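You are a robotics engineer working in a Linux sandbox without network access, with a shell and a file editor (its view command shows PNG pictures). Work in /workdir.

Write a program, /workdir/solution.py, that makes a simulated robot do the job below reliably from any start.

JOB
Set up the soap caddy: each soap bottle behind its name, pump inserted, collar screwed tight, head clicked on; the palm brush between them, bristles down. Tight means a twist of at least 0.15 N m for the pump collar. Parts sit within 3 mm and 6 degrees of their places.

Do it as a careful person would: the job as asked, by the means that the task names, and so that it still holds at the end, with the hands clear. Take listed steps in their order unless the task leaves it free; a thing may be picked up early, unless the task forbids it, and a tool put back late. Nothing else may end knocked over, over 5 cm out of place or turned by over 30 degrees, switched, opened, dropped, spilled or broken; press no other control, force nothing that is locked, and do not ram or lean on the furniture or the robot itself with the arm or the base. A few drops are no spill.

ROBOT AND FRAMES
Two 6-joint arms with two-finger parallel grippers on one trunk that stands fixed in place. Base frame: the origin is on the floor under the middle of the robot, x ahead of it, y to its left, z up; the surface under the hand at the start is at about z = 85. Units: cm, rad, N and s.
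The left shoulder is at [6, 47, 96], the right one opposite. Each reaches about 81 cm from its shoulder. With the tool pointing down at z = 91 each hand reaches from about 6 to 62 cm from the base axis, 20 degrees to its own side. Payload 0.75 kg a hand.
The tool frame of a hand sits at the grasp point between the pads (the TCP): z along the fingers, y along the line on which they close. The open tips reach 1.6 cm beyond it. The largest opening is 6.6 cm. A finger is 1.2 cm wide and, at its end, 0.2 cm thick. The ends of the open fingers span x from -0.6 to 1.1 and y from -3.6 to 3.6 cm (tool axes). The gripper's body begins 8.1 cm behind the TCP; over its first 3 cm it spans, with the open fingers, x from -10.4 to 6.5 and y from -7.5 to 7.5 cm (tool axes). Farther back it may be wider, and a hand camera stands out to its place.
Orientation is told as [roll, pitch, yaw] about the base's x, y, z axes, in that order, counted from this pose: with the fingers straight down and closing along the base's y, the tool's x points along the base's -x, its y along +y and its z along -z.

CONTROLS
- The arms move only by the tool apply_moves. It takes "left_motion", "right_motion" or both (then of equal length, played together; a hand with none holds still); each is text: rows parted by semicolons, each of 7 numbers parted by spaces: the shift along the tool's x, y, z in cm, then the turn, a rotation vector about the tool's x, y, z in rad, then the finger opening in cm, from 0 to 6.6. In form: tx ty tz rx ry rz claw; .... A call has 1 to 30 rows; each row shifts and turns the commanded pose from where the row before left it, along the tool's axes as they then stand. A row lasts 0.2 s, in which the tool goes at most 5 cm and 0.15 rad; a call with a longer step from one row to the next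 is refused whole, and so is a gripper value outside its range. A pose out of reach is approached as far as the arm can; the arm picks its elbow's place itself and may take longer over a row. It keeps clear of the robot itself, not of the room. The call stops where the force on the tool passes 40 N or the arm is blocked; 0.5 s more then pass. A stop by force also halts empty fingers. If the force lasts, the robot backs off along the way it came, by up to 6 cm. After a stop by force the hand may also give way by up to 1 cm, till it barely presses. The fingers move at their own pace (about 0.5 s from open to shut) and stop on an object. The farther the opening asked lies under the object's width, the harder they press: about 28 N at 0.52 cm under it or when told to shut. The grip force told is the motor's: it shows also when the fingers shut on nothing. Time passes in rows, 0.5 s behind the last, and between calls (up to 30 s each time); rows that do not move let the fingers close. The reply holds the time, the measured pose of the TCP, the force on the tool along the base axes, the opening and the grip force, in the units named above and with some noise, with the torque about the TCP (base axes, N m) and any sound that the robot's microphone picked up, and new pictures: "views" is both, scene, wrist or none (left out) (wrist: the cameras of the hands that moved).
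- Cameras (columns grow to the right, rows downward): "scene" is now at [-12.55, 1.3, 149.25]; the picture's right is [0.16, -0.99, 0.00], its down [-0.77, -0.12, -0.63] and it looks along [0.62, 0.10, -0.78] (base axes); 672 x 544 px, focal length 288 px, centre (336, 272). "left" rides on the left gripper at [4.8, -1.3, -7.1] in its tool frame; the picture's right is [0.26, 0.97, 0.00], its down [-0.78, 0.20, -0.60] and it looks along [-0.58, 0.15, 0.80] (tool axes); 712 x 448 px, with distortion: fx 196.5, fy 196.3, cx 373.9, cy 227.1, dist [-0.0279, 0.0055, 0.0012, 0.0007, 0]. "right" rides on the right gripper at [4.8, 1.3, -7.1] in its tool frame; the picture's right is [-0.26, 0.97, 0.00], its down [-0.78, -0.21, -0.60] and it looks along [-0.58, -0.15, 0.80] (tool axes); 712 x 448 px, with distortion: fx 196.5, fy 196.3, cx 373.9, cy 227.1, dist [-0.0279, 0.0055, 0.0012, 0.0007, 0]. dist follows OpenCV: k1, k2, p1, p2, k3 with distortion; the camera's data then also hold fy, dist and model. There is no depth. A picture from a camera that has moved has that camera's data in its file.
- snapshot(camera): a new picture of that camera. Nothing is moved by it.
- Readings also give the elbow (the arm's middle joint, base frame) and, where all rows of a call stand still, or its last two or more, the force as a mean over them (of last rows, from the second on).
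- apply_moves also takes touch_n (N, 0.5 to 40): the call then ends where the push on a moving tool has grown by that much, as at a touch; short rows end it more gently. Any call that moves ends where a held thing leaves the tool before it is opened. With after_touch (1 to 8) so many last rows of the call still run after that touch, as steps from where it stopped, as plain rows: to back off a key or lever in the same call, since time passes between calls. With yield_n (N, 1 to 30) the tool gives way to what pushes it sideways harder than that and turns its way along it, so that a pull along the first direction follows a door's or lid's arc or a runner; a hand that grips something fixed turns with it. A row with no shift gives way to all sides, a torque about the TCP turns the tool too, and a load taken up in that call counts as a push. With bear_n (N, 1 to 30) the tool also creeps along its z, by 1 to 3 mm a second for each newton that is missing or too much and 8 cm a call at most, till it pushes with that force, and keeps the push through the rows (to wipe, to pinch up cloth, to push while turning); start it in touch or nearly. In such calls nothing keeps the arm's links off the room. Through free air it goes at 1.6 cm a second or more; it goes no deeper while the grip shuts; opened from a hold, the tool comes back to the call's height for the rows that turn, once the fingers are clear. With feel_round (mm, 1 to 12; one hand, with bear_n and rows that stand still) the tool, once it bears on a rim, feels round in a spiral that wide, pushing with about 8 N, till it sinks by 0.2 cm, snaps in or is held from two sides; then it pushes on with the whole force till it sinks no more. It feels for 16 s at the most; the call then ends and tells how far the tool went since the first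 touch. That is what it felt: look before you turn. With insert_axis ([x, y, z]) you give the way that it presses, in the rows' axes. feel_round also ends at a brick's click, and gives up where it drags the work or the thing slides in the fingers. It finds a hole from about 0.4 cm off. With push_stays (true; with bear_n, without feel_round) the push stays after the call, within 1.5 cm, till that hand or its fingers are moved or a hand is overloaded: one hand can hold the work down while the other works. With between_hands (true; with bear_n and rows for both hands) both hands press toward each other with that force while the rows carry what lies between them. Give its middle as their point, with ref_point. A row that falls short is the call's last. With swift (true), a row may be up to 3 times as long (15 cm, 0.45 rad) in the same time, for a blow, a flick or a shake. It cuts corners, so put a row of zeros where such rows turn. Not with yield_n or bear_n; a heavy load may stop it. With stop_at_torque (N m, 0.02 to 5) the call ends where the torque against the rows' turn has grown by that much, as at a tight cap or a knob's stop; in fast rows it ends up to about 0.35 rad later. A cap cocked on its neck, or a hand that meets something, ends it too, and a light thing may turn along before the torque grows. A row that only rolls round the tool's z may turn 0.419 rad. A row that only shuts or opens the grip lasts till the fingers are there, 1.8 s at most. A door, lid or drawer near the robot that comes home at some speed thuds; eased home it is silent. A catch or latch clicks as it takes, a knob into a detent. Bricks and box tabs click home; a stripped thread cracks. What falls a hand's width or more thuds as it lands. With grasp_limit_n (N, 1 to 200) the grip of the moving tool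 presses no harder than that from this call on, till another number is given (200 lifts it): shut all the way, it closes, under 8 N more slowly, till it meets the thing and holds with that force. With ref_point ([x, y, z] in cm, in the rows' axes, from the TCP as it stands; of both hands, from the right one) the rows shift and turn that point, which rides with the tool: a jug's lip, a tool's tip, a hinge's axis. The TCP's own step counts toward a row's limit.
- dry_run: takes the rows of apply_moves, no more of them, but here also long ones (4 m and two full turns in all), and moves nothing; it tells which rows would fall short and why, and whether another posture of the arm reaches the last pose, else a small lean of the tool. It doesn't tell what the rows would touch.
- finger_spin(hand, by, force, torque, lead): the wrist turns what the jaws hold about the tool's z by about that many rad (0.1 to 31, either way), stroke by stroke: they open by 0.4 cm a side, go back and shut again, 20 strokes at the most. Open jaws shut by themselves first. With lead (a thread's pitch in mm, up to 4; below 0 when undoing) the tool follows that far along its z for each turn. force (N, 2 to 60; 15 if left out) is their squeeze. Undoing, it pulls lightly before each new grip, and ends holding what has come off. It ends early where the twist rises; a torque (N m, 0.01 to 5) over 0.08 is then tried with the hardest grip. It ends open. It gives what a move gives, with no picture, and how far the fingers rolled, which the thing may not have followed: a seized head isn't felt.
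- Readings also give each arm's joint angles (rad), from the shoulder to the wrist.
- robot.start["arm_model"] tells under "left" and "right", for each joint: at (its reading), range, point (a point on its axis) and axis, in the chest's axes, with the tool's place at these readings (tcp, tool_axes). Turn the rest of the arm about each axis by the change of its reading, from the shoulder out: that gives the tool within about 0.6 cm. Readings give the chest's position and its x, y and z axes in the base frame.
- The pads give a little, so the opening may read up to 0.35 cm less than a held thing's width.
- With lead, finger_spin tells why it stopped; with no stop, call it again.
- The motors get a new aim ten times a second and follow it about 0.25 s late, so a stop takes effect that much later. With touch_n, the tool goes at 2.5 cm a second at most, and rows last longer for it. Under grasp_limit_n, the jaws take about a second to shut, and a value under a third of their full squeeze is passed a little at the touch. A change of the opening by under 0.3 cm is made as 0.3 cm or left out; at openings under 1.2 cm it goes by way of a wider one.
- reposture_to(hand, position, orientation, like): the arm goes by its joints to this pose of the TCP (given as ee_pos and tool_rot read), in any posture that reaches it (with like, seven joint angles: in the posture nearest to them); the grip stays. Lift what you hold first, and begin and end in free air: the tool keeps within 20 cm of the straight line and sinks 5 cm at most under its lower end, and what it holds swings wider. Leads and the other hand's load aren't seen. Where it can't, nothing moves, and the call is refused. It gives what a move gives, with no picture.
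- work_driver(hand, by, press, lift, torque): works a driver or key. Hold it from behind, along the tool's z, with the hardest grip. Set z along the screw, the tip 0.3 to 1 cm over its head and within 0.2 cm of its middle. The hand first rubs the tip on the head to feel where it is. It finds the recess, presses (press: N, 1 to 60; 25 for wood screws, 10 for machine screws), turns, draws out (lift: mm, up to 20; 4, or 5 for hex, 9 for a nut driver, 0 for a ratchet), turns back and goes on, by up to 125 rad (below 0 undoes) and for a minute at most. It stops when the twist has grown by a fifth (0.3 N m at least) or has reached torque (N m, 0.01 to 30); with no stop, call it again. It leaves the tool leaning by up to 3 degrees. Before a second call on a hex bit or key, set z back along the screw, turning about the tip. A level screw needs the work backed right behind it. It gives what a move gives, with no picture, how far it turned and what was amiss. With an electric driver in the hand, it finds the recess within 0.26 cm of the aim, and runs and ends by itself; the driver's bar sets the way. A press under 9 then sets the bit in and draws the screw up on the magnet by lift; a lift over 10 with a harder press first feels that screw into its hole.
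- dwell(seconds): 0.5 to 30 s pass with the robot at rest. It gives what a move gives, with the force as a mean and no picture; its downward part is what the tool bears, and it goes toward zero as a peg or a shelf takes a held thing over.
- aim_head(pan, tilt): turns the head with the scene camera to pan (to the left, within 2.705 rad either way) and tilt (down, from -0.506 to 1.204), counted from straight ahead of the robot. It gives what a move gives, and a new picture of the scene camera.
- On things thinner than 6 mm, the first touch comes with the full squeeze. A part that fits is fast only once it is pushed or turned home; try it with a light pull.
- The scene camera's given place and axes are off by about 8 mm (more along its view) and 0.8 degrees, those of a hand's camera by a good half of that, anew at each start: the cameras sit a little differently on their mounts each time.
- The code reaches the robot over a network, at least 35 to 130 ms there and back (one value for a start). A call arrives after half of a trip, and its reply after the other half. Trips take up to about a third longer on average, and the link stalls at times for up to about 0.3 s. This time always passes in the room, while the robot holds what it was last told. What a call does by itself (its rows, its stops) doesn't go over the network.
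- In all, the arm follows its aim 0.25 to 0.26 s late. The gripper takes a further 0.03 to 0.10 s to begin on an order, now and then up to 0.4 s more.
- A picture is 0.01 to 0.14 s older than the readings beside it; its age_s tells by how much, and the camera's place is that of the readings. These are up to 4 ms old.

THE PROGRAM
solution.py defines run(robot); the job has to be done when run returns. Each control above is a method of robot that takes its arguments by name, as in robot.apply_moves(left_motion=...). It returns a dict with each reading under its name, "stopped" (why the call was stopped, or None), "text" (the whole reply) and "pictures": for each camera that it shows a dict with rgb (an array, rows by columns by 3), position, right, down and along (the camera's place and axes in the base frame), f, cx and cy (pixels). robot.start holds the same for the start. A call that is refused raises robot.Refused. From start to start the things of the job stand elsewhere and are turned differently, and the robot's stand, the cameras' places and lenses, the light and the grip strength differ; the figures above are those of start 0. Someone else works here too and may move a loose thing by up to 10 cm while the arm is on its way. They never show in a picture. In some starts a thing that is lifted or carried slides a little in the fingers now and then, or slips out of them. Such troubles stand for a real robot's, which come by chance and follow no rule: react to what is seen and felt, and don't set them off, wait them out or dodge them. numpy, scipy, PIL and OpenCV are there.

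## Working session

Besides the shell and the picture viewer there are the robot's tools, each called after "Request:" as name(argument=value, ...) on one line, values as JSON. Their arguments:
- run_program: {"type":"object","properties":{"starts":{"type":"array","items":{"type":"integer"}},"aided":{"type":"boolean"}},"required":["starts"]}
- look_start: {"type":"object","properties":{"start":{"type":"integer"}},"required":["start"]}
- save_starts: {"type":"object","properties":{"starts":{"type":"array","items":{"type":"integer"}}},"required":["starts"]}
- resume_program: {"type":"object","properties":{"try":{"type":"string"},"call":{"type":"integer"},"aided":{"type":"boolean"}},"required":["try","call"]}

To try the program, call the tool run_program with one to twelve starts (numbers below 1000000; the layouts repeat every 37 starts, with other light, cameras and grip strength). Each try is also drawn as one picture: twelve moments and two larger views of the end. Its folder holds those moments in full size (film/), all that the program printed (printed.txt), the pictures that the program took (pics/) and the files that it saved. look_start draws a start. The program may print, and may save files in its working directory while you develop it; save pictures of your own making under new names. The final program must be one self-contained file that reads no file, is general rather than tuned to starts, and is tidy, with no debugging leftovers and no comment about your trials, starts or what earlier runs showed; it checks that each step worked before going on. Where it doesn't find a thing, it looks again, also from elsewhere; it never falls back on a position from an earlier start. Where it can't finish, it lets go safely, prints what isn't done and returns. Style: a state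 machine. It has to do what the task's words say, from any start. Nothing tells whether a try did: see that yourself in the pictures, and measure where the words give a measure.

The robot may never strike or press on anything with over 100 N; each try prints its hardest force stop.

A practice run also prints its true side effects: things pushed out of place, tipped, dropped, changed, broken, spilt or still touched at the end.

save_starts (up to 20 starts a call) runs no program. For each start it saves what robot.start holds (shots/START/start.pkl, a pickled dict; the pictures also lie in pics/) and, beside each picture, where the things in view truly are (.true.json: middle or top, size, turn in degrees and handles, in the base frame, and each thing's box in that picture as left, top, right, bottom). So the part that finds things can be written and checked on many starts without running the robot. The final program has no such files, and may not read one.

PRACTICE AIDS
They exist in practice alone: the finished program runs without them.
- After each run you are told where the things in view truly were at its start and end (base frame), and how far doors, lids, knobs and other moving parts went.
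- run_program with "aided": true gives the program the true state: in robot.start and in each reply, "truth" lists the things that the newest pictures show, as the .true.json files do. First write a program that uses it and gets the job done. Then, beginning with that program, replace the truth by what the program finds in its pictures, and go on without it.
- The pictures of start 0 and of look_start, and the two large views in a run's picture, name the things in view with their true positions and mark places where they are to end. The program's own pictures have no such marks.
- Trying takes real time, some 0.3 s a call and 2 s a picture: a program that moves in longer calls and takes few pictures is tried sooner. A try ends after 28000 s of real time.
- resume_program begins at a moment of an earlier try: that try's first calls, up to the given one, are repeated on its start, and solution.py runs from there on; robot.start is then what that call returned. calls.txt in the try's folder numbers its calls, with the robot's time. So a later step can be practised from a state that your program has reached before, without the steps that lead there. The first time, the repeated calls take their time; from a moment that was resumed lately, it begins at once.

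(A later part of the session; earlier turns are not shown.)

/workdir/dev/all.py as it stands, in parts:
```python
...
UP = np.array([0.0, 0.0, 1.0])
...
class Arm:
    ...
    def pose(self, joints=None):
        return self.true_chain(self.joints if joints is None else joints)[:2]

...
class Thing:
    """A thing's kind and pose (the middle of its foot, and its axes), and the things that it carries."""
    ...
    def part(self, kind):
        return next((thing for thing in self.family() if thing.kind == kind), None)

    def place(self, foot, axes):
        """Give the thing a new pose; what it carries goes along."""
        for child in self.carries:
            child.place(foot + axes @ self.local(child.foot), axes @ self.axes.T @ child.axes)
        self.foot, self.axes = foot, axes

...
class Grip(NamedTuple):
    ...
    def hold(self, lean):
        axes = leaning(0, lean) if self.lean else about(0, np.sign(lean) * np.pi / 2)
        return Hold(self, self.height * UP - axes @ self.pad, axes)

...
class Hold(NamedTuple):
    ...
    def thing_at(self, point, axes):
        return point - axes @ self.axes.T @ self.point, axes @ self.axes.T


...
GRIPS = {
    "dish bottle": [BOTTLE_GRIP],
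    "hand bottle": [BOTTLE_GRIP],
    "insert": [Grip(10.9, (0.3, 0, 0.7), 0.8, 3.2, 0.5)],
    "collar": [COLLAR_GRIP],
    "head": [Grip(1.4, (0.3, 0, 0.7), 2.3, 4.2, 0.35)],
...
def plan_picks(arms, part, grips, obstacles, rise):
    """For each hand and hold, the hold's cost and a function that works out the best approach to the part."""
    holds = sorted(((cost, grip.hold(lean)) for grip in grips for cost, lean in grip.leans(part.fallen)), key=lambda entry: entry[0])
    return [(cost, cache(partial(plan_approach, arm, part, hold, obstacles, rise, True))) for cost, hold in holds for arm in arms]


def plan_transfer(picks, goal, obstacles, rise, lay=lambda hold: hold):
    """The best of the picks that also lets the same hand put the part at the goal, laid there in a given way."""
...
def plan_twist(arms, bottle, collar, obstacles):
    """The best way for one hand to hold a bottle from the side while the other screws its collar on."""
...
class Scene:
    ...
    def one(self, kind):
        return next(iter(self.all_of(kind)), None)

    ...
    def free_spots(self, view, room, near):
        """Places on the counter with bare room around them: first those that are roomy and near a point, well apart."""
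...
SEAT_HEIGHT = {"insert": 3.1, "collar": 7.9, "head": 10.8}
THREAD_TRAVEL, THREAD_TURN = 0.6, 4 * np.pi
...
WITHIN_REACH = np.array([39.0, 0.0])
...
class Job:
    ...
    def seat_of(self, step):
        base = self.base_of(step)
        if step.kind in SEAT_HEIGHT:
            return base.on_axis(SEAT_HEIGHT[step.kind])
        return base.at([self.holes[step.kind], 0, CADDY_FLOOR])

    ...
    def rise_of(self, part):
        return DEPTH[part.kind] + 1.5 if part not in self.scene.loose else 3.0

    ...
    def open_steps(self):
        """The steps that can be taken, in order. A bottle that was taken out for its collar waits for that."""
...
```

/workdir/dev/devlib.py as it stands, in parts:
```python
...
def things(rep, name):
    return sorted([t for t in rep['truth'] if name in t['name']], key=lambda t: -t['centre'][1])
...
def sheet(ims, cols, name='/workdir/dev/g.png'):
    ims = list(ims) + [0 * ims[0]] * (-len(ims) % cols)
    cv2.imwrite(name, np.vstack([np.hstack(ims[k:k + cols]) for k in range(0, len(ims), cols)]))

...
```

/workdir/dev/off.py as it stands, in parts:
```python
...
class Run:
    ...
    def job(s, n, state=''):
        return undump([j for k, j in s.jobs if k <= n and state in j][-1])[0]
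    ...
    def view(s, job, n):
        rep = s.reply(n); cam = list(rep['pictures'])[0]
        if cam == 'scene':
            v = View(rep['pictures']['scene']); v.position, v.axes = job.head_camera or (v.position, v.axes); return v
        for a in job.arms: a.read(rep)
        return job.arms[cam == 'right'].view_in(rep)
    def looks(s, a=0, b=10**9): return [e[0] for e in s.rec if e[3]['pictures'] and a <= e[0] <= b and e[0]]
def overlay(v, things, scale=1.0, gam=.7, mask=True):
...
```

Request:
run_program(starts=[11,12,14,15,17,18,19,20,21,25], aided=true)

```text
start 11: the program ran to its end; ended at 1226 s after 785 calls; force stops 0; side effects: none; picture: runs/027_start11/film.png
truly, at the start (base frame, cm): soap caddy middle [44.3, -1.3, 86.5], turned -92.0 degrees; dish soap bottle middle [40.3, 31.8, 90.8], turned 50.0 degrees; pump insert middle [46.5, -21.5, 91.9], turned -68.0 degrees; hand soap bottle middle [46.2, 15.9, 90.8], turned -69.0 degrees; pump insert middle [48.5, -26.7, 91.9], turned -68.0 degrees; palm brush middle [33.0, -19.5, 88.7], turned 24.0 degrees; pump collar middle [32.8, 7.6, 85.9], turned -87.0 degrees; pump head middle [34.4, -3.6, 86.1], turned -100.0 degrees; pump collar middle [35.7, 17.7, 85.9], turned 137.0 degrees; pump head middle [32.2, -11.2, 86.1], turned -68.0 degrees; pump stand middle [47.5, -24.1, 89.7], turned -68.0 degrees; scrubbing brush middle [60.7, 23.1, 89.2], turned -20.0 degrees
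truly, at the end (base frame, cm): soap caddy middle [44.2, -1.6, 86.5], turned -92.0 degrees; dish soap bottle middle [44.5, 5.9, 91.6], turned 31.0 degrees; pump insert middle [44.4, 5.9, 94.9], turned -125.0 degrees; hand soap bottle middle [43.9, -9.1, 91.6], turned -88.0 degrees; pump insert middle [43.8, -9.1, 94.9], turned -50.0 degrees; palm brush middle [44.2, -1.6, 89.5], turned -9.0 degrees; pump collar middle [44.5, 5.9, 97.1], turned -87.0 degrees; pump head middle [43.5, 6.7, 100.9], turned -129.0 degrees; pump collar middle [43.9, -9.1, 97.1], turned 100.0 degrees; pump head middle [43.0, -9.9, 100.9], turned -48.0 degrees; pump stand middle [47.3, -24.2, 89.7], turned -69.0 degrees; sink stopper middle [59.0, 35.0, 86.9], turned -90.0 degrees; scrubbing brush middle [60.7, 23.1, 89.2], turned -20.0 degrees
truly, parts that move: rice cooker heat dial turns from 210 (shut) to 0 (open) degrees: 210 at the start, 210 to 210 on the way, 210 at the end; left store cupboard door turns from 0 (shut) to 108 (open) degrees: 0 at the start, 0 to 0 on the way, 0 at the end; right store cupboard door turns from 0 (shut) to 108 (open) degrees: 0 at the start, 0 to 0 on the way, 0 at the end
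Setback in PICK: the fingers did not close on the collar
Setback in SEAT: there is no place for the head

start 12: the program ran to its end; ended at 945 s after 553 calls; force stops 0; side effects: none; picture: runs/027_start12/film.png
truly, at the start (base frame, cm): soap caddy middle [45.8, 9.3, 86.5], turned -103.0 degrees; dish soap bottle middle [38.3, 36.3, 90.8], turned 48.0 degrees; pump insert middle [34.5, -10.7, 91.9], turned -61.0 degrees; hand soap bottle middle [41.2, 27.2, 90.8], turned 165.0 degrees; pump insert middle [37.3, -15.6, 91.9], turned -61.0 degrees; palm brush middle [54.9, -15.1, 88.7], turned 3.0 degrees; pump collar middle [32.0, 8.9, 85.9], turned -119.0 degrees; pump head middle [34.5, 1.2, 86.1], turned -106.0 degrees; pump collar middle [33.6, 19.6, 85.9], turned -71.0 degrees; pump head middle [35.3, -3.9, 86.1], turned -95.0 degrees; pump stand middle [35.9, -13.2, 89.7], turned -61.0 degrees; scrubbing brush middle [60.7, 28.1, 89.2], turned -20.0 degrees; sink stopper middle [59.0, 40.0, 86.9], turned -90.0 degrees; dish cloth middle [66.2, 1.8, 85.3], its own corners [[52.5, 14.0, 85.5], [53.8, -10.9, 85.3], [78.8, -9.9, 85.5], [77.7, 15.0, 85.4]], 100% lying open
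truly, at the end (base frame, cm): soap caddy middle [45.8, 9.2, 86.5], turned -104.0 degrees; dish soap bottle middle [47.6, 16.4, 91.6], turned 27.0 degrees; pump insert middle [47.6, 16.5, 94.9], turned -39.0 degrees; hand soap bottle middle [44.0, 1.8, 91.6], turned 141.0 degrees; pump insert middle [44.0, 1.9, 94.9], turned -63.0 degrees; palm brush middle [45.8, 9.0, 89.5], turned 43.0 degrees; pump collar middle [47.6, 16.4, 97.1], turned -119.0 degrees; pump head middle [46.6, 17.1, 100.9], turned -120.0 degrees; pump collar middle [44.0, 1.8, 97.1], turned -69.0 degrees; pump head middle [42.9, 2.4, 100.9], turned -112.0 degrees; pump stand middle [35.9, -13.0, 89.7], turned -60.0 degrees; sink stopper middle [59.0, 40.0, 86.9], turned -90.0 degrees; scrubbing brush middle [60.7, 28.1, 89.2], turned -20.0 degrees
truly, parts that move: rice cooker heat dial turns from 210 (shut) to 0 (open) degrees: 210 at the start, 210 to 210 on the way, 210 at the end; left store cupboard door turns from 0 (shut) to 108 (open) degrees: 0 at the start, 0 to 0 on the way, 0 at the end; right store cupboard door turns from 0 (shut) to 108 (open) degrees: 0 at the start, 0 to 0 on the way, 0 at the end

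start 14: the program ran to its end; ended at 1848 s after 989 calls; force stops 0; side effects: none; picture: runs/027_start14/film.png
truly, at the start (base frame, cm): soap caddy middle [57.7, 0.6, 86.5], turned -92.0 degrees; dish soap bottle middle [52.2, 33.7, 90.8], turned -64.0 degrees; pump insert middle [47.9, -15.9, 91.9], turned -69.0 degrees; hand soap bottle middle [54.5, 19.7, 90.8], turned -105.0 degrees; pump insert middle [49.9, -21.1, 91.9], turned -69.0 degrees; palm brush middle [73.5, -25.2, 88.7], turned 178.0 degrees; pump collar middle [40.6, 8.8, 85.9], turned -96.0 degrees; pump head middle [46.2, -1.8, 86.1], turned -178.0 degrees; pump collar middle [46.1, 12.5, 85.9], turned -165.0 degrees; pump head middle [48.9, -8.3, 86.1], turned -102.0 degrees; pump stand middle [48.9, -18.5, 89.7], turned -69.0 degrees
truly, at the end (base frame, cm): soap caddy middle [57.7, 0.6, 86.5], turned -91.0 degrees; dish soap bottle middle [57.9, 8.1, 91.6], turned -68.0 degrees; pump insert middle [58.0, 8.2, 94.9], turned -45.0 degrees; hand soap bottle middle [57.5, -6.9, 91.6], turned 171.0 degrees; pump insert middle [57.6, -6.9, 94.9], turned -162.0 degrees; palm brush middle [41.5, 17.0, 88.7], turned 161.0 degrees; pump collar middle [57.5, -6.9, 97.1], turned -91.0 degrees; pump head middle [57.3, 9.1, 100.9], turned -142.0 degrees; pump collar middle [57.9, 8.1, 97.1], turned 104.0 degrees; pump head middle [56.8, -7.8, 100.9], turned -40.0 degrees; pump stand middle [48.9, -18.5, 89.7], turned -71.0 degrees
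truly, parts that move: rice cooker heat dial turns from 210 (shut) to 0 (open) degrees: 210 at the start, 210 to 210 on the way, 210 at the end; left store cupboard door turns from 0 (shut) to 108 (open) degrees: 0 at the start, 0 to 0 on the way, 0 at the end; right store cupboard door turns from 0 (shut) to 108 (open) degrees: 0 at the start, 0 to 0 on the way, 0 at the end; green box clasp turns from 0 (shut) to 150 (open) degrees: 14 at the start, 14 to 14 on the way, 14 at the end
Setback in PICK: the collar is not where it was seen
Setback in CARRY: stopped in row 3 (left hand): the held thing left the tool; the commanded pose is now the measured one
Setback in SEEK: no brush is in sight
Setback in PICK: the brush is not where it was seen
Setback in SEEK: no brush is in sight

start 15: the program ran to its end; ended at 1030 s after 663 calls; force stops 0; side effects: none; picture: runs/027_start15/film.png
truly, at the start (base frame, cm): soap caddy middle [45.0, 9.8, 86.5], turned -77.0 degrees; dish soap bottle middle [39.9, 41.1, 90.8], turned -106.0 degrees; pump insert middle [48.0, -9.9, 91.9], turned -92.0 degrees; hand soap bottle middle [40.5, 32.5, 90.8], turned -64.0 degrees; pump insert middle [47.7, -15.5, 91.9], turned -92.0 degrees; palm brush middle [35.1, -12.9, 88.7], turned 156.0 degrees; pump collar middle [32.1, 16.6, 85.9], turned -168.0 degrees; pump head middle [34.3, 9.8, 86.1], turned -55.0 degrees; pump collar middle [31.7, 24.8, 85.9], turned -163.0 degrees; pump head middle [33.5, 1.8, 86.1], turned -101.0 degrees; pump stand middle [47.9, -12.7, 89.7], turned -92.0 degrees; scrubbing brush middle [60.7, 33.1, 89.2], turned -20.0 degrees; dish cloth middle [66.2, 6.8, 85.3], its own corners [[52.5, 19.0, 85.5], [53.8, -5.9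, 85.3], [78.8, -4.9, 85.5], [77.7, 20.0, 85.4]], 100% lying open; sink stopper middle [59.0, 45.0, 86.9], turned -90.0 degrees
truly, at the end (base frame, cm): soap caddy middle [44.9, 9.6, 86.5], turned -77.0 degrees; dish soap bottle middle [43.2, 16.9, 91.6], turned -134.0 degrees; pump insert middle [43.3, 16.9, 94.9], turned -164.0 degrees; hand soap bottle middle [46.5, 2.3, 91.6], turned -89.0 degrees; pump insert middle [46.4, 2.4, 94.9], turned -103.0 degrees; palm brush middle [45.0, 9.6, 89.5], turned -114.0 degrees; pump collar middle [43.2, 16.9, 97.1], turned -167.0 degrees; pump head middle [42.6, 17.8, 100.9], turned -142.0 degrees; pump collar middle [46.5, 2.3, 97.1], turned -50.0 degrees; pump head middle [45.7, 3.3, 100.9], turned -141.0 degrees; scrubbing brush middle [60.7, 33.1, 89.2], turned -20.0 degrees; sink stopper middle [59.0, 45.0, 86.9], turned -90.0 degrees; pump stand middle [47.7, -12.7, 89.7], turned -94.0 degrees
truly, parts that move: rice cooker heat dial turns from 210 (shut) to 0 (open) degrees: 210 at the start, 210 to 210 on the way, 210 at the end; left store cupboard door turns from 0 (shut) to 108 (open) degrees: 0 at the start, 0 to 0 on the way, 0 at the end; right store cupboard door turns from 0 (shut) to 108 (open) degrees: 0 at the start, 0 to 0 on the way, 0 at the end

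start 17: the program ran to its end; ended at 1238 s after 732 calls; force stops 0; side effects: none; picture: runs/027_start17/film.png
truly, at the start (base frame, cm): soap caddy middle [50.5, 15.5, 86.5], turned -96.0 degrees; dish soap bottle middle [38.7, 41.7, 90.8], turned -36.0 degrees; pump insert middle [49.8, -7.5, 91.9], turned -91.0 degrees; hand soap bottle middle [47.5, 33.9, 90.8], turned 100.0 degrees; pump insert middle [49.6, -13.1, 91.9], turned -91.0 degrees; palm brush middle [37.1, -11.8, 88.7], turned 50.0 degrees; pump collar middle [39.3, 14.7, 85.9], turned -104.0 degrees; pump head middle [39.5, 4.0, 86.1], turned -88.0 degrees; pump collar middle [36.2, 29.3, 85.9], turned -130.0 degrees; pump head middle [38.2, -2.2, 86.1], turned 164.0 degrees; pump stand middle [49.7, -10.3, 89.7], turned -91.0 degrees; scrubbing brush middle [65.7, 33.1, 89.2], turned -20.0 degrees; sink stopper middle [64.0, 45.0, 86.9], turned -90.0 degrees
truly, at the end (base frame, cm): soap caddy middle [50.5, 15.3, 86.5], turned -96.0 degrees; dish soap bottle middle [51.3, 22.7, 91.6], turned 77.0 degrees; pump insert middle [51.3, 22.7, 94.9], turned 14.0 degrees; hand soap bottle middle [49.6, 7.8, 91.6], turned 77.0 degrees; pump insert middle [49.7, 7.8, 94.9], turned -62.0 degrees; palm brush middle [50.5, 15.2, 89.5], turned 120.0 degrees; pump collar middle [51.3, 22.7, 97.1], turned -92.0 degrees; pump head middle [50.3, 23.3, 100.9], turned -120.0 degrees; pump collar middle [49.6, 7.8, 97.1], turned -20.0 degrees; pump head middle [48.8, 8.6, 100.9], turned -130.0 degrees; scrubbing brush middle [65.7, 33.1, 89.2], turned -20.0 degrees; sink stopper middle [64.0, 45.0, 86.9], turned -90.0 degrees
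truly, parts that move: rice cooker heat dial turns from 210 (shut) to 0 (open) degrees: 210 at the start, 210 to 210 on the way, 210 at the end; left store cupboard door turns from 0 (shut) to 108 (open) degrees: 0 at the start, 0 to 0 on the way, 0 at the end; right store cupboard door turns from 0 (shut) to 108 (open) degrees: 0 at the start, 0 to 0 on the way, 0 at the end

start 18: the program ran to its end; ended at 242 s after 128 calls; force stops 0; side effects: none; picture: runs/027_start18/film.png
truly, at the start (base frame, cm): soap caddy middle [53.1, 12.8, 86.5], turned -89.0 degrees; dish soap bottle middle [49.8, 39.9, 90.8], turned -17.0 degrees; pump insert middle [53.5, -11.3, 91.9], turned -101.0 degrees; hand soap bottle middle [55.1, 30.6, 90.8], turned -65.0 degrees; pump insert middle [52.5, -16.8, 91.9], turned -101.0 degrees; palm brush middle [43.3, -12.7, 88.7], turned -95.0 degrees; pump collar middle [43.5, 17.7, 85.9], turned -92.0 degrees; pump head middle [43.0, 9.2, 86.1], turned -66.0 degrees; pump collar middle [43.0, 30.1, 85.9], turned -57.0 degrees; pump head middle [43.7, -2.1, 86.1], turned -85.0 degrees; pump stand middle [53.0, -14.0, 89.7], turned -101.0 degrees
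truly, at the end (base frame, cm): soap caddy middle [53.1, 12.8, 86.5], turned -89.0 degrees; dish soap bottle middle [53.0, 20.3, 91.6], turned -37.0 degrees; pump insert middle [53.0, 20.2, 94.9], turned -69.0 degrees; hand soap bottle middle [55.1, 30.6, 90.8], turned -65.0 degrees; pump insert middle [52.4, -16.9, 91.9], turned -101.0 degrees; palm brush middle [43.3, -12.7, 88.7], turned -95.0 degrees; pump collar middle [43.5, 17.7, 85.9], turned -92.0 degrees; pump head middle [43.0, 9.2, 86.1], turned -66.0 degrees; pump collar middle [43.0, 30.1, 85.9], turned -57.0 degrees; pump head middle [43.7, -2.1, 86.1], turned -85.0 degrees; pump stand middle [52.9, -14.1, 89.7], turned -101.0 degrees
truly, parts that move: rice cooker heat dial turns from 210 (shut) to 0 (open) degrees: 210 at the start, 210 to 210 on the way, 210 at the end
Setback in CARRY: the seat of the insert is not where it was seen
Setback in CHOOSE: no hand can bring the dish bottle to where it is needed
Setback in CHOOSE: no hand can bring the dish bottle to where it is needed
Setback in CHOOSE: no hand can bring the dish bottle to where it is needed
Setback in CHOOSE: no hand can bring the dish bottle to where it is needed
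Setback in CHOOSE: no hand can bring the dish bottle to where it is needed
Setback in CHOOSE: no hand can bring the dish bottle to where it is needed
Setback in CHOOSE: no hand can bring the dish bottle to where it is needed
Setback in CHOOSE: no hand can bring the dish bottle to where it is needed

start 19: the program ran to its end; ended at 1100 s after 615 calls; force stops 0; side effects: none; picture: runs/027_start19/film.png
truly, at the start (base frame, cm): soap caddy middle [46.9, 7.6, 86.5], turned -94.0 degrees; dish soap bottle middle [40.3, 40.2, 90.8], turned 63.0 degrees; pump insert middle [34.5, -11.3, 91.9], turned -57.0 degrees; hand soap bottle middle [36.7, 24.5, 90.8], turned -74.0 degrees; pump insert middle [37.5, -15.9, 91.9], turned -57.0 degrees; palm brush middle [48.1, -24.6, 88.7], turned 70.0 degrees; pump collar middle [31.6, 9.4, 85.9], turned 52.0 degrees; pump head middle [32.3, 1.2, 86.1], turned -102.0 degrees; pump collar middle [38.9, 13.4, 85.9], turned -79.0 degrees; pump head middle [36.5, -3.8, 86.1], turned -84.0 degrees; pump stand middle [36.0, -13.6, 89.7], turned -57.0 degrees; scrubbing brush middle [60.7, 28.1, 89.2], turned -20.0 degrees
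truly, at the end (base frame, cm): soap caddy middle [46.9, 7.5, 86.5], turned -94.0 degrees; dish soap bottle middle [47.4, 14.9, 91.6], turned 52.0 degrees; pump insert middle [47.4, 14.9, 94.9], turned -55.0 degrees; hand soap bottle middle [46.3, 0.0, 91.6], turned -76.0 degrees; pump insert middle [46.4, 0.0, 94.9], turned -48.0 degrees; palm brush middle [46.9, 7.5, 89.5], turned 40.0 degrees; pump collar middle [47.4, 14.9, 97.1], turned 61.0 degrees; pump head middle [46.4, 15.5, 100.9], turned -120.0 degrees; pump collar middle [46.3, 0.0, 97.1], turned 159.0 degrees; pump head middle [45.2, 0.4, 100.9], turned -110.0 degrees; pump stand middle [36.0, -13.5, 89.7], turned -58.0 degrees; sink stopper middle [59.0, 40.0, 86.9], turned -90.0 degrees; scrubbing brush middle [60.7, 28.1, 89.2], turned -20.0 degrees
truly, parts that move: rice cooker heat dial turns from 210 (shut) to 0 (open) degrees: 210 at the start, 210 to 210 on the way, 210 at the end; green box clasp turns from 0 (shut) to 150 (open) degrees: 14 at the start, 14 to 14 on the way, 14 at the end; right store cupboard door turns from 0 (shut) to 108 (open) degrees: 0 at the start, 0 to 0 on the way, 0 at the end
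Setback in LET_GO: the dish bottle does not sit in its place

start 20: the program ran to its end; ended at 948 s after 571 calls; force stops 0; side effects: none; picture: runs/027_start20/film.png
truly, at the start (base frame, cm): soap caddy middle [45.0, 10.7, 86.5], turned -94.0 degrees; dish soap bottle middle [35.5, 45.0, 90.8], turned 117.0 degrees; pump insert middle [44.5, -7.4, 91.9], turned -71.0 degrees; hand soap bottle middle [32.0, 35.4, 90.8], turned 60.0 degrees; pump insert middle [46.3, -12.7, 91.9], turned -71.0 degrees; palm brush middle [33.8, -4.4, 88.7], turned 20.0 degrees; pump collar middle [36.6, 15.5, 85.9], turned -92.0 degrees; pump head middle [30.8, 14.0, 86.1], turned -93.0 degrees; pump collar middle [38.5, 27.0, 85.9], turned -66.0 degrees; pump head middle [32.2, 8.4, 86.1], turned -70.0 degrees; pump stand middle [45.4, -10.1, 89.7], turned -71.0 degrees; scrubbing brush middle [60.7, 33.1, 89.2], turned -20.0 degrees; sink stopper middle [59.0, 45.0, 86.9], turned -90.0 degrees; dish cloth middle [66.2, 6.8, 85.3], its own corners [[52.5, 19.0, 85.5], [53.8, -5.9, 85.3], [78.8, -4.9, 85.5], [77.7, 20.0, 85.4]], 100% lying open
truly, at the end (base frame, cm): soap caddy middle [45.0, 10.4, 86.5], turned -93.0 degrees; dish soap bottle middle [45.5, 17.8, 91.6], turned 86.0 degrees; hand soap bottle middle [44.5, 2.8, 91.6], turned 42.0 degrees; pump insert middle [44.5, 2.9, 94.9], turned -42.0 degrees; palm brush middle [45.2, 10.3, 89.5], turned 80.0 degrees; pump collar middle [45.5, 17.8, 97.1], turned -124.0 degrees; pump head middle [45.4, 2.1, 100.8], turned 51.0 degrees; pump collar middle [44.5, 2.8, 97.1], turned -66.0 degrees; pump head middle [44.7, 18.6, 100.9], turned -129.0 degrees; scrubbing brush middle [60.7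, 33.1, 89.2], turned -20.0 degrees; sink stopper middle [59.0, 45.0, 86.9], turned -90.0 degrees; pump stand middle [45.3, -10.1, 89.7], turned -71.0 degrees
truly, parts that move: rice cooker heat dial turns from 210 (shut) to 0 (open) degrees: 210 at the start, 210 to 210 on the way, 210 at the end; left store cupboard door turns from 0 (shut) to 108 (open) degrees: 0 at the start, 0 to 0 on the way, 0 at the end; right store cupboard door turns from 0 (shut) to 108 (open) degrees: 0 at the start, 0 to 0 on the way, 0 at the end

start 21: the program ran to its end; ended at 1362 s after 899 calls; force stops 0; side effects: none; picture: runs/027_start21/film.png
truly, at the start (base frame, cm): soap caddy middle [50.0, 1.1, 86.5], turned -105.0 degrees; dish soap bottle middle [45.2, 30.4, 90.8], turned 35.0 degrees; pump insert middle [53.4, -21.1, 91.9], turned -89.0 degrees; hand soap bottle middle [37.7, 21.3, 90.8], turned -102.0 degrees; pump insert middle [53.5, -26.7, 91.9], turned -89.0 degrees; palm brush middle [41.5, -20.1, 88.7], turned -72.0 degrees; pump collar middle [37.2, 6.7, 85.9], turned -135.0 degrees; pump head middle [36.5, -0.9, 86.1], turned -83.0 degrees; pump collar middle [45.7, 18.6, 85.9], turned 106.0 degrees; pump head middle [39.4, -7.3, 86.1], turned -83.0 degrees
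truly, at the end (base frame, cm): soap caddy middle [49.8, 0.8, 86.5], turned -104.0 degrees; dish soap bottle middle [51.7, 8.2, 91.6], turned 15.0 degrees; pump insert middle [48.1, -6.5, 94.9], turned -73.0 degrees; hand soap bottle middle [48.0, -6.4, 91.6], turned 137.0 degrees; pump insert middle [51.7, 8.2, 94.9], turned -76.0 degrees; palm brush middle [46.9, -21.9, 88.7], turned -71.0 degrees; pump collar middle [51.7, 8.2, 97.1], turned -127.0 degrees; pump head middle [50.8, 9.0, 100.9], turned -132.0 degrees; pump collar middle [48.0, -6.4, 97.1], turned 138.0 degrees; pump head middle [47.3, -7.4, 101.5], turned -39.0 degrees; pump stand middle [53.5, -23.9, 89.7], turned -89.0 degrees; dish cloth middle [71.2, -3.2, 85.3], its own corners [[57.5, 9.0, 85.5], [58.8, -15.9, 85.3], [83.8, -15.0, 85.5], [82.7, 10.0, 85.4]], 100% lying open; rice cooker heat dial middle [78.3, -21.0, 90.2], turned to 210.0 degrees (shut 210.0, open 0.0); scrubbing brush middle [65.7, 23.1, 89.2], turned -20.0 degrees; rice cooker lid middle [91.3, -21.0, 106.5], turned -90.0 degrees; rice cooker middle [91.3, -21.0, 94.5], turned -90.0 degrees
truly, parts that move: rice cooker heat dial turns from 210 (shut) to 0 (open) degrees: 210 at the start, 210 to 210 on the way, 210 at the end; left store cupboard door turns from 0 (shut) to 108 (open) degrees: 0 at the start, 0 to 0 on the way, 0 at the end; right store cupboard door turns from 0 (shut) to 108 (open) degrees: 0 at the start, 0 to 0 on the way, 0 at the end
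Setback in CARRY: the seat of the head is not where it was seen
Setback in CARRY: the seat of the head is not where it was seen
Setback in CLICK: the head is not where it was seen
Setback in CLICK: the head is not where it was seen
Setback in CLICK: the head is not where it was seen
Setback in CLICK: the head is not where it was seen

start 25: the program ran to its end; ended at 1445 s after 762 calls; force stops 0; side effects: none; picture: runs/027_start25/film.png
truly, at the start (base frame, cm): soap caddy middle [45.2, 4.3, 86.5], turned 95.0 degrees; dish soap bottle middle [36.8, 31.9, 90.8], turned 118.0 degrees; pump insert middle [39.9, -18.2, 91.9], turned -89.0 degrees; hand soap bottle middle [46.2, 23.5, 90.8], turned -112.0 degrees; pump insert middle [40.0, -23.8, 91.9], turned -89.0 degrees; palm brush middle [31.7, -25.0, 88.7], turned 61.0 degrees; pump collar middle [36.6, 3.3, 85.9], turned -171.0 degrees; pump head middle [31.6, -2.3, 86.1], turned -93.0 degrees; pump collar middle [35.2, 10.6, 85.9], turned 138.0 degrees; pump head middle [34.8, -6.9, 86.1], turned 104.0 degrees; pump stand middle [39.9, -21.0, 89.7], turned -89.0 degrees; scrubbing brush middle [60.7, 23.1, 89.2], turned -20.0 degrees
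truly, at the end (base frame, cm): soap caddy middle [45.2, 4.3, 86.5], turned 94.0 degrees; dish soap bottle middle [45.8, -3.1, 91.6], turned -16.0 degrees; pump insert middle [44.6, 11.7, 94.9], turned 4.0 degrees; hand soap bottle middle [44.6, 11.8, 91.6], turned -122.0 degrees; pump insert middle [45.8, -3.2, 94.9], turned -80.0 degrees; palm brush middle [45.3, 4.3, 89.5], turned -58.0 degrees; pump collar middle [45.8, -3.1, 97.1], turned 175.0 degrees; pump head middle [43.5, 11.9, 100.9], turned -100.0 degrees; pump collar middle [44.6, 11.8, 97.1], turned 130.0 degrees; pump head middle [45.2, -2.2, 100.9], turned -150.0 degrees; pump stand middle [39.9, -21.1, 89.7], turned -89.0 degrees; sink stopper middle [59.0, 35.0, 86.9], turned -90.0 degrees; scrubbing brush middle [60.7, 23.1, 89.2], turned -20.0 degrees
truly, parts that move: rice cooker heat dial turns from 210 (shut) to 0 (open) degrees: 210 at the start, 210 to 210 on the way, 210 at the end; left store cupboard door turns from 0 (shut) to 108 (open) degrees: 0 at the start, 0 to 0 on the way, 0 at the end; right store cupboard door turns from 0 (shut) to 108 (open) degrees: 0 at the start, 0 to 0 on the way, 0 at the end
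Setback in PICK: stopped in row 10 (right hand): the held thing left the tool; the commanded pose is now the measured one
Setback in CARRY: there is no clear route
Setback in PICK: the head is not where it was seen
```

```bash
cd /workdir && grep -n -B7 -A3 SETBACK runs/027_start18/log.txt | head -60 | cut -c1-260
```

```text
73-  [87]    fit 0.76 1 insert:-1.6,-1.4,1.8
74-[88] CARRY seat the insert of the dish bottle t=184.6 cpu=30
75-  [90]    fit 0.76 1 insert:3.2,-1.1,8.6 t16
76-  [90] hold 0.87 0.76 insert:3.0,-1.4,8.4 t16 tilt 15.5
77-  [90]    fit 0.0 1 caddy:0.5,-0.3,-0.3 y-0
78-  [90]    fit 0.24 1 dish bottle:-1.4,-1.8,-0.6
79-  [90] locate False 1 caddy:0.5,-0.3,-0.3 y-0 dish bottle:0.7,-0.3,-0.3
80:  SETBACK the seat of the insert is not where it was seen ['carry:1875']
81-[90] RECOVER seat the insert of the dish bottle t=188.8 cpu=30
82-[90] SURVEY seat the insert of the dish bottle t=188.8 cpu=30
83-  [91] stock caddy:0.5,-0.3,-0.3 y-0 dish bottle:0.7,-0.3,-0.3 stand:-0.5,1.7,1.9 y4 insert:1.0,2.0,1.9 hand bottle:-0.5,0.4,0.0 brush:5.3,-0.6,0.0 collar:2.0,-4.2,0.0 collar:1.6,-0.1,0.0 head:4.9,1.5,0.0 y-4 head:1.6,-1.4,0.0 y-5 scrubber:-11.8,-1.5,0.0
--
96-[112] LET_GO seat the insert of the dish bottle t=216.6 cpu=31
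97-  [114] grip left 3.2 3.25
98-  [116]    fit 0.93 1 insert:2.1,-0.1,0.5
99-  [117] inspect [0.93 0.06] insert:1.0,-1.4,-0.1
100-[117] SURVEY seat the insert of the dish bottle t=222.3 cpu=31
101-  [121] stock caddy:0.5,-0.3,-0.3 y-0 dish bottle:1.0,-2.4,-0.1 insert:1.0,-1.4,-0.1 stand:-0.5,1.7,1.9 y4 insert:1.0,2.0,1.9 hand bottle:-0.5,0.4,0.0 brush:5.3,-0.6,0.0 collar:2.0,-4.2,0.0 collar:1.6,-0.1,0.0 head:4.9,1.5,0.0 y-4 head:1.6,-1.4,0.0 y-5 
102-[121] CHOOSE seat the insert of the dish bottle t=None cpu=32
103:  SETBACK no hand can bring the dish bottle to where it is needed ['choose:1706', 'set_aside:1754']
104-[121] RECOVER seat the collar of the dish bottle t=None cpu=33
105-[121] SURVEY seat the collar of the dish bottle t=None cpu=33
106-  [122] stock caddy:0.5,-0.3,-0.3 y-0 dish bottle:1.0,-2.4,-0.1 insert:1.0,-1.4,-0.1 stand:-0.5,1.7,1.9 y4 insert:1.0,2.0,1.9 hand bottle:-0.5,0.4,0.0 brush:5.3,-0.6,0.0 collar:2.0,-4.2,0.0 collar:1.6,-0.1,0.0 head:4.9,1.5,0.0 y-4 head:1.6,-1.4,0.0 y-5 
107-[122] CHOOSE seat the collar of the dish bottle t=None cpu=34
108:  SETBACK no hand can bring the dish bottle to where it is needed ['choose:1706', 'set_aside:1754']
109-[122] RECOVER seat the collar of the dish bottle t=None cpu=35
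110-[122] SURVEY seat the collar of the dish bottle t=None cpu=36
111-  [123] stock caddy:0.5,-0.3,-0.3 y-0 dish bottle:1.0,-2.4,-0.1 insert:1.0,-1.4,-0.1 stand:-0.5,1.7,1.9 y4 insert:1.0,2.0,1.9 hand bottle:-0.5,0.4,0.0 brush:5.3,-0.6,0.0 collar:2.0,-4.2,0.0 collar:1.6,-0.1,0.0 head:4.9,1.5,0.0 y-4 head:1.6,-1.4,0.0 y-5 
112-[123] CHOOSE seat the collar of the dish bottle t=None cpu=36
113:  SETBACK no hand can bring the dish bottle to where it is needed ['choose:1706', 'set_aside:1754']
114-[123] RECOVER seat the collar of the dish bottle t=None cpu=37
115-[123] SURVEY seat the collar of the dish bottle t=None cpu=37
116-  [124] stock caddy:0.5,-0.3,-0.3 y-0 dish bottle:1.0,-2.4,-0.1 insert:1.0,-1.4,-0.1 stand:-0.5,1.7,1.9 y4 insert:1.0,2.0,1.9 hand bottle:-0.5,0.4,0.0 brush:5.3,-0.6,0.0 collar:2.0,-4.2,0.0 collar:1.6,-0.1,0.0 head:4.9,1.5,0.0 y-4 head:1.6,-1.4,0.0 y-5 
117-[124] CHOOSE seat the collar of the dish bottle t=None cpu=38
118:  SETBACK no hand can bring the dish bottle to where it is needed ['choose:1706', 'set_aside:1754']
119-[124] RECOVER seat the collar of the dish bottle t=None cpu=39
120-[124] SURVEY seat the collar of the dish bottle t=None cpu=39
121-  [125] stock caddy:0.5,-0.3,-0.3 y-0 dish bottle:1.0,-2.4,-0.1 insert:1.0,-1.4,-0.1 stand:-0.5,1.7,1.9 y4 insert:1.0,2.0,1.9 hand bottle:-0.5,0.4,0.0 brush:5.3,-0.6,0.0 collar:2.0,-4.2,0.0 collar:1.6,-0.1,0.0 head:4.9,1.5,0.0 y-4 head:1.6,-1.4,0.0 y-5 
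122-[125] CHOOSE seat the collar of the dish bottle t=None cpu=40
123:  SETBACK no hand can bring the dish bottle to where it is needed ['choose:1706', 'set_aside:1754']
124-[125] RECOVER seat the collar of the dish bottle t=None cpu=41
125-[125] SURVEY seat the collar of the dish bottle t=None cpu=41
126-  [126] stock caddy:0.5,-0.3,-0.3 y-0 dish bottle:1.0,-2.4,-0.1 insert:1.0,-1.4,-0.1 stand:-0.5,1.7,1.9 y4 insert:1.0,2.0,1.9 hand bottle:-0.5,0.4,0.0 brush:5.3,-0.6,0.0 collar:2.0,-4.2,0.0 collar:1.6,-0.1,0.0 head:4.9,1.5,0.0 y-4 head:1.6,-1.4,0.0 y-5 
127-[126] CHOOSE seat the collar of the dish bottle t=None cpu=42
128:  SETBACK no hand can bring the dish bottle to where it is needed ['choose:1706', 'set_aside:1754']
129-[126] RECOVER seat the collar of the dish bottle t=None cpu=43
130-[126] SURVEY seat the collar of the dish bottle t=None cpu=43
131-  [127] stock caddy:0.5,-0.3,-0.3 y-0 dish bottle:1.0,-2.4,-0.1 insert:1.0,-1.4,-0.1 stand:-0.5,1.7,1.9 y4 insert:1.0,2.0,1.9 hand bottle:-0.5,0.4,0.0 brush:5.3,-0.6,0.0 collar:2.0,-4.2,0.0 collar:1.6,-0.1,0.0 head:4.9,1.5,0.0 y-4 head:1.6,-1.4,0.0 y-5 
132-[127] CHOOSE seat the collar of the dish bottle t=None cpu=44
133:  SETBACK no hand can bring the dish bottle to where it is needed ['choose:1706', 'set_aside:1754']
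134-[127] RECOVER seat the collar of the dish bottle t=None cpu=45
135-[127] SURVEY seat the collar of the dish bottle t=None cpu=45
136-  [128] stock caddy:0.5,-0.3,-0.3 y-0 dish bottle:1.0,-2.4,-0.1 insert:1.0,-1.4,-0.1 stand:-0.5,1.7,1.9 y4 insert:1.0,2.0,1.9 hand bottle:-0.5,0.4,0.0 brush:5.3,-0.6,0.0 collar:2.0,-4.2,0.0 collar:1.6,-0.1,0.0 head:4.9,1.5,0.0 y-4 head:1.6,-1.4,0.0 y-5 
137-[128] CHOOSE seat the collar of the dish bottle t=None cpu=45
138:  SETBACK no hand can bring the dish bottle to where it is needed ['choose:1706', 'set_aside:1754']
139-[128] RECOVER seat the collar of the dish bottle t=None cpu=46
140-end [128] t=None cpu=46
```

```bash
cd /workdir && grep -v '   fit\|follow' runs/027_start14/log.txt | awk '/seat the brush/{f=1} f' | cut -c1-220 | grep -v stock | head -70
```

```text
[682] PLAN seat the brush t=None cpu=68
[682] PICK seat the brush t=None cpu=68
  [684] locate True 1 brush:2.7,6.4,0.8
  [688] locate True 2 brush:2.3,5.5,1.3
  [691] locate True 3 brush:2.4,5.8,1.0
  [693] grip right 0 3.08
[695] CARRY seat the brush t=1166.6 cpu=69
  [699] hold 3.08 0.35 brush:0.7,4.7,9.9 t16 tilt 17.0
  [699] locate True 1 caddy:1.3,3.8,0.1 y0
  [701] hold 3.08 0.35 brush:0.7,4.3,9.5 t16 tilt 17.0
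  [701] locate True 2 caddy:0.6,4.1,0.5 y0
[701] SEAT seat the brush t=1177.1 cpu=70
  [703] hold 3.08 0.32 brush:4.4,4.8,3.8 tilt 11.4
  [703] refine caddy:0.6,4.1,0.5 y0
  [708] lower 2.02 xy [0.348 0.041] F [5.6 3.1 7.9]
  [711] hold 3.08 0.32 brush:7.5,4.5,8.1 t15 tilt 0.2
  [711] refine caddy:0.3,3.9,0.6 y0
  [717] lower 2.02 xy [ 0.292 -0.007] F [2.  1.4 9.1]
  [720] hold 3.08 0.33 brush:8.4,5.1,10.2 t20 tilt 2.0
  [720] refine caddy:0.6,3.5,0.7 y0
  [725] lower 2.16 xy [0.154 0.161] F [5.  5.1 9.8]
  [728] hold 3.06 0.33 brush:9.2,5.2,9.0 t23 tilt 1.0
  [728] refine caddy:0.6,3.5,0.7 y0
  [733] lower 2.18 xy [ 0.337 -0.053] F [2.5 3.7 8.2]
  [736] hold 3.06 0.34 brush:8.6,5.0,12.0 t26 tilt 11.3
  [736] refine caddy:0.4,3.7,0.7 y0
  [740] lower 2.39 xy [-0.131  0.133] F [-2.5 -2.3  3.5]
  [743] hold 3.06 0.34 brush:8.5,5.3,9.0 t15 tilt 0.4
  [743] refine caddy:0.4,3.7,0.7 y0
  [752] lower 2.33 xy [0.001 0.074] F [ 1.2 -0.6  1.7]
  [755] hold 3.06 0.34 brush:7.9,4.7,9.1 t15 tilt 0.5
  [755] refine caddy:0.4,3.7,0.7 y0
  [760] lower 2.39 xy [0.077 0.129] F [-0.5  1.   3.8]
[762] SEAT seat the brush t=1244.7 cpu=71
  [766] hold 3.06 0.34 brush:5.1,9.0,10.7 t15 tilt 0.7
  [770] lower 0.72 xy [0.324 0.256] F [-2.  -0.9 11.1]
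[770] LET_GO seat the brush t=1257.9 cpu=71
  [772] grip right 5.0 5.05
  [775] inspect [ 0.09 -0.12] brush:4.0,17.0,0.0
[775] SURVEY seat the brush t=1263.4 cpu=71
[779] CHOOSE seat the brush t=None cpu=72
[779] PLAN seat the brush t=None cpu=72
[779] PICK seat the brush t=None cpu=72
  [783] locate True 1 brush:0.6,1.9,0.8
  [785] locate True 2 brush:0.8,2.8,0.8
  [788] locate True 3 brush:0.8,2.9,0.7
  [791] grip left 0 3.15
[793] CARRY seat the brush t=1289.8 cpu=73
  [797] hold 3.15 0.45 brush:-0.2,3.8,9.8 t17 tilt 17.3
  [797] locate True 1 caddy:0.1,4.6,0.4 y-1
[798] RECOVER seat the brush t=1298.2 cpu=73
  [800] grip left 2.5 2.5
[801] SURVEY seat the brush t=1301.9 cpu=73
[803] CHOOSE seat the brush t=None cpu=73
[803] SEEK seat the brush t=None cpu=73
  SETBACK no brush is in sight ['seek:1795']
[896] RECOVER seat the brush t=1576.7 cpu=131
[896] SURVEY seat the brush t=1576.7 cpu=131
[898] CHOOSE seat the brush t=None cpu=131
[898] PLAN seat the brush t=None cpu=131
[898] PICK seat the brush t=None cpu=132
  [902] locate False 1 brush:6.9,7.5,0.0 t180
  [904] locate False 2 brush:6.9,7.5,0.0 t180
  SETBACK the brush is not where it was seen ['pick:1813', 'grasp:1827', 'lose_sight_of:1852']
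[904] RECOVER seat the brush t=1592.1 cpu=133
[904] SURVEY seat the brush t=1592.1 cpu=133
[908] CHOOSE seat the brush t=None cpu=133
[908] SEEK seat the brush t=None cpu=133
  SETBACK no brush is in sight ['seek:1795']
[989] RECOVER seat the brush t=1848.4 cpu=175
```

```bash
cd /workdir/dev && cat > w1.py <<'E'
from off import *
r=Run(27,18); j=r.job(121,'CHOOSE'); j.step=next(j.open_steps()); print(j.step)
b=j.scene.one('dish bottle'); obs=j.scene.things(b)
collar = Thing("collar", j.seat_of(j.step) - THREAD_TRAVEL * UP)
print(plan_twist(j.arms,b,collar,j.scene.things()).cost)
picks=plan_picks(j.arms,b,GRIPS[b.kind],obs,j.rise_of(b))
print([(round(c,1),p().arm.name[0],round(p().cost,1)) for c,p in picks])
for spot in j.scene.free_spots(j.overview,6.5,WITHIN_REACH)[:14]:
    moved=Thing(b.kind,spot); c=Thing("collar", spot + (SEAT_HEIGHT["insert"] + SEAT_HEIGHT["collar"] - THREAD_TRAVEL) * UP)
    print(spot, plan_twist(j.arms,moved,c,obs+[moved]).cost, plan_transfer(picks,moved,obs,2.0).cost)
for t in j.scene.things(): print(t.kind,t.foot.round(1))
cv2.imwrite('g.png',overlay(j.overview,j.scene.things(),1.5))
E
python3 w1.py
```

```text
seat the collar of the dish bottle
inf
[(0.1, 'l', 0.1), (0.1, 'r', inf), (0.2, 'l', 0.4), (0.2, 'r', inf), (0.4, 'l', 0.6), (0.4, 'r', inf), (0.5, 'l', inf), (0.5, 'r', inf), (0.8, 'l', 0.7), (0.8, 'r', inf), (0.8, 'l', inf), (0.8, 'r', inf), (1.0, 'l', 0.5), (1.0, 'r', inf), (1.3, 'l', 0.0), (1.3, 'r', inf), (1.6, 'l', 1.7), (1.6, 'r', inf)]
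[ 40. -25.  85.] inf inf
[ 47.5 -30.   85. ] inf inf
[ 45. -25.  85.] inf inf
[40. 40. 85.] inf 0.5994928460898048
[47.5 40.  85. ] inf 0.6088191990969294
caddy [53.1 12.8 85. ]
dish bottle [53.1 20.1 85.8]
insert [53.1 20.1 88.9]
stand [ 52.8 -13.9  85.2]
insert [ 52.5 -16.7  86.1]
hand bottle [55.1 30.6 85. ]
brush [ 43.8 -12.8  85. ]
collar [43.2 29.7 85. ]
collar [43.7 17.7 85. ]
head [44.6  9.8 85. ]
head [45.1 -2.1 85. ]
scrubber [69.5 33.  85. ]
```

View /workdir/dev/g.png

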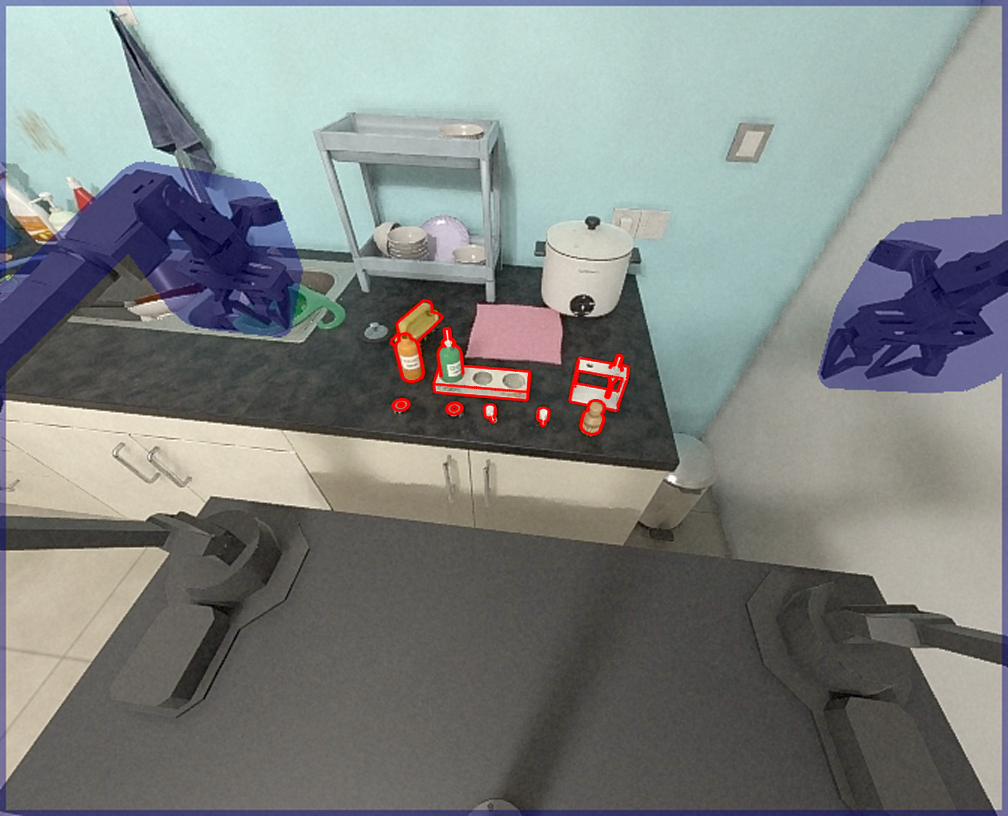

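```bash
cd /workdir/dev && cat > w2.py <<'E'
from off import *
r=Run(27,14); ims=[]
for n,jn in ((694,695),(699,695),(703,701),(711,701),(720,701),(736,701),(755,701),(792,793),(797,793)):
    j=r.job(jn); 
    n=min(r.looks(n-1),key=lambda k:abs(k-n))
    v=r.view(j,n); arm=v.arm; part=j.scene.held; part.place(*j.hold.thing_at(*arm.pose()))
    im=overlay(v,[part],2.0)[200:800,400:1100]; im=cv2.resize(im,None,fx=.7,fy=.7,interpolation=cv2.INTER_AREA); cv2.putText(im,str(n),(5,20),0,.7,(0,255,255),2); ims.append(im)
sheet(ims,3)
E
python3 w2.py; grep -n '^  \[69[3-9]\]\|^  \[70[0-3]\]' ../runs/027_start14/log.txt | cut -c1-150
```

```text
600:  [693] grip right 0 3.08
601:  [694]    fit 0.35 1 brush:1.0,6.0,0.8
603:  [699]    fit 0.28 1 brush:0.7,4.6,9.9 t16
604:  [699]    fit 0.32 1 brush:-0.2,4.6,10.3 t16
605:  [699]    fit 0.31 1 brush:0.6,4.6,10.4 t16
606:  [699]    fit 0.3 1 brush:-2.5,4.5,13.3 t16
607:  [699]    fit 0.25 1 brush:0.7,4.5,8.0 t16
608:  [699]    fit 0.23 1 brush:3.1,4.7,5.9 t16
609:  [699]    fit 0.27 1 brush:-3.9,4.5,11.0 t16
610:  [699]    fit 0.18 1 brush:0.8,4.5,3.9 t16
611:  [699]    fit 0.19 1 brush:3.8,4.7,1.2 t16
612:  [699]    fit 0.18 1 brush:-1.0,4.4,7.7 t16
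613:  [699] hold 3.08 0.35 brush:0.7,4.7,9.9 t16 tilt 17.0
614:  [699]    fit 0.97 1 caddy:1.3,3.8,0.1 y0
615:  [699] locate True 1 caddy:1.3,3.8,0.1 y0
616:  [701]    fit 0.4 1 brush:0.8,4.3,9.6 t16
617:  [701] hold 3.08 0.35 brush:0.7,4.3,9.5 t16 tilt 17.0
618:  [701]    fit 0.88 2 caddy:0.6,4.1,0.5 y0
619:  [701] locate True 2 caddy:0.6,4.1,0.5 y0
621:  [703]    fit 0.18 1 brush:-0.2,4.6,0.9
622:  [703]    fit 0.31 1 brush:-1.0,4.6,1.5
623:  [703]    fit 0.32 1 brush:4.4,4.8,3.8
624:  [703]    fit 0.24 1 brush:-3.2,4.6,3.3
625:  [703]    fit 0.18 1 brush:1.2,4.6,-0.2
626:  [703]    fit 0.15 1 brush:1.0,4.6,-0.2
627:  [703]    fit 0.17 1 brush:1.3,4.5,-0.1
628:  [703]    fit 0.06 1 brush:1.6,4.5,-7.7
629:  [703]    fit 0.1 1 brush:4.3,4.7,-3.1
630:  [703]    fit 0.02 1 brush:-3.9,4.5,-7.9
631:  [703] hold 3.08 0.32 brush:4.4,4.8,3.8 tilt 11.4
632:  [703]    fit 0.08 1 caddy:0.5,4.1,0.5 y0
633:  [703] refine caddy:0.6,4.1,0.5 y0
```

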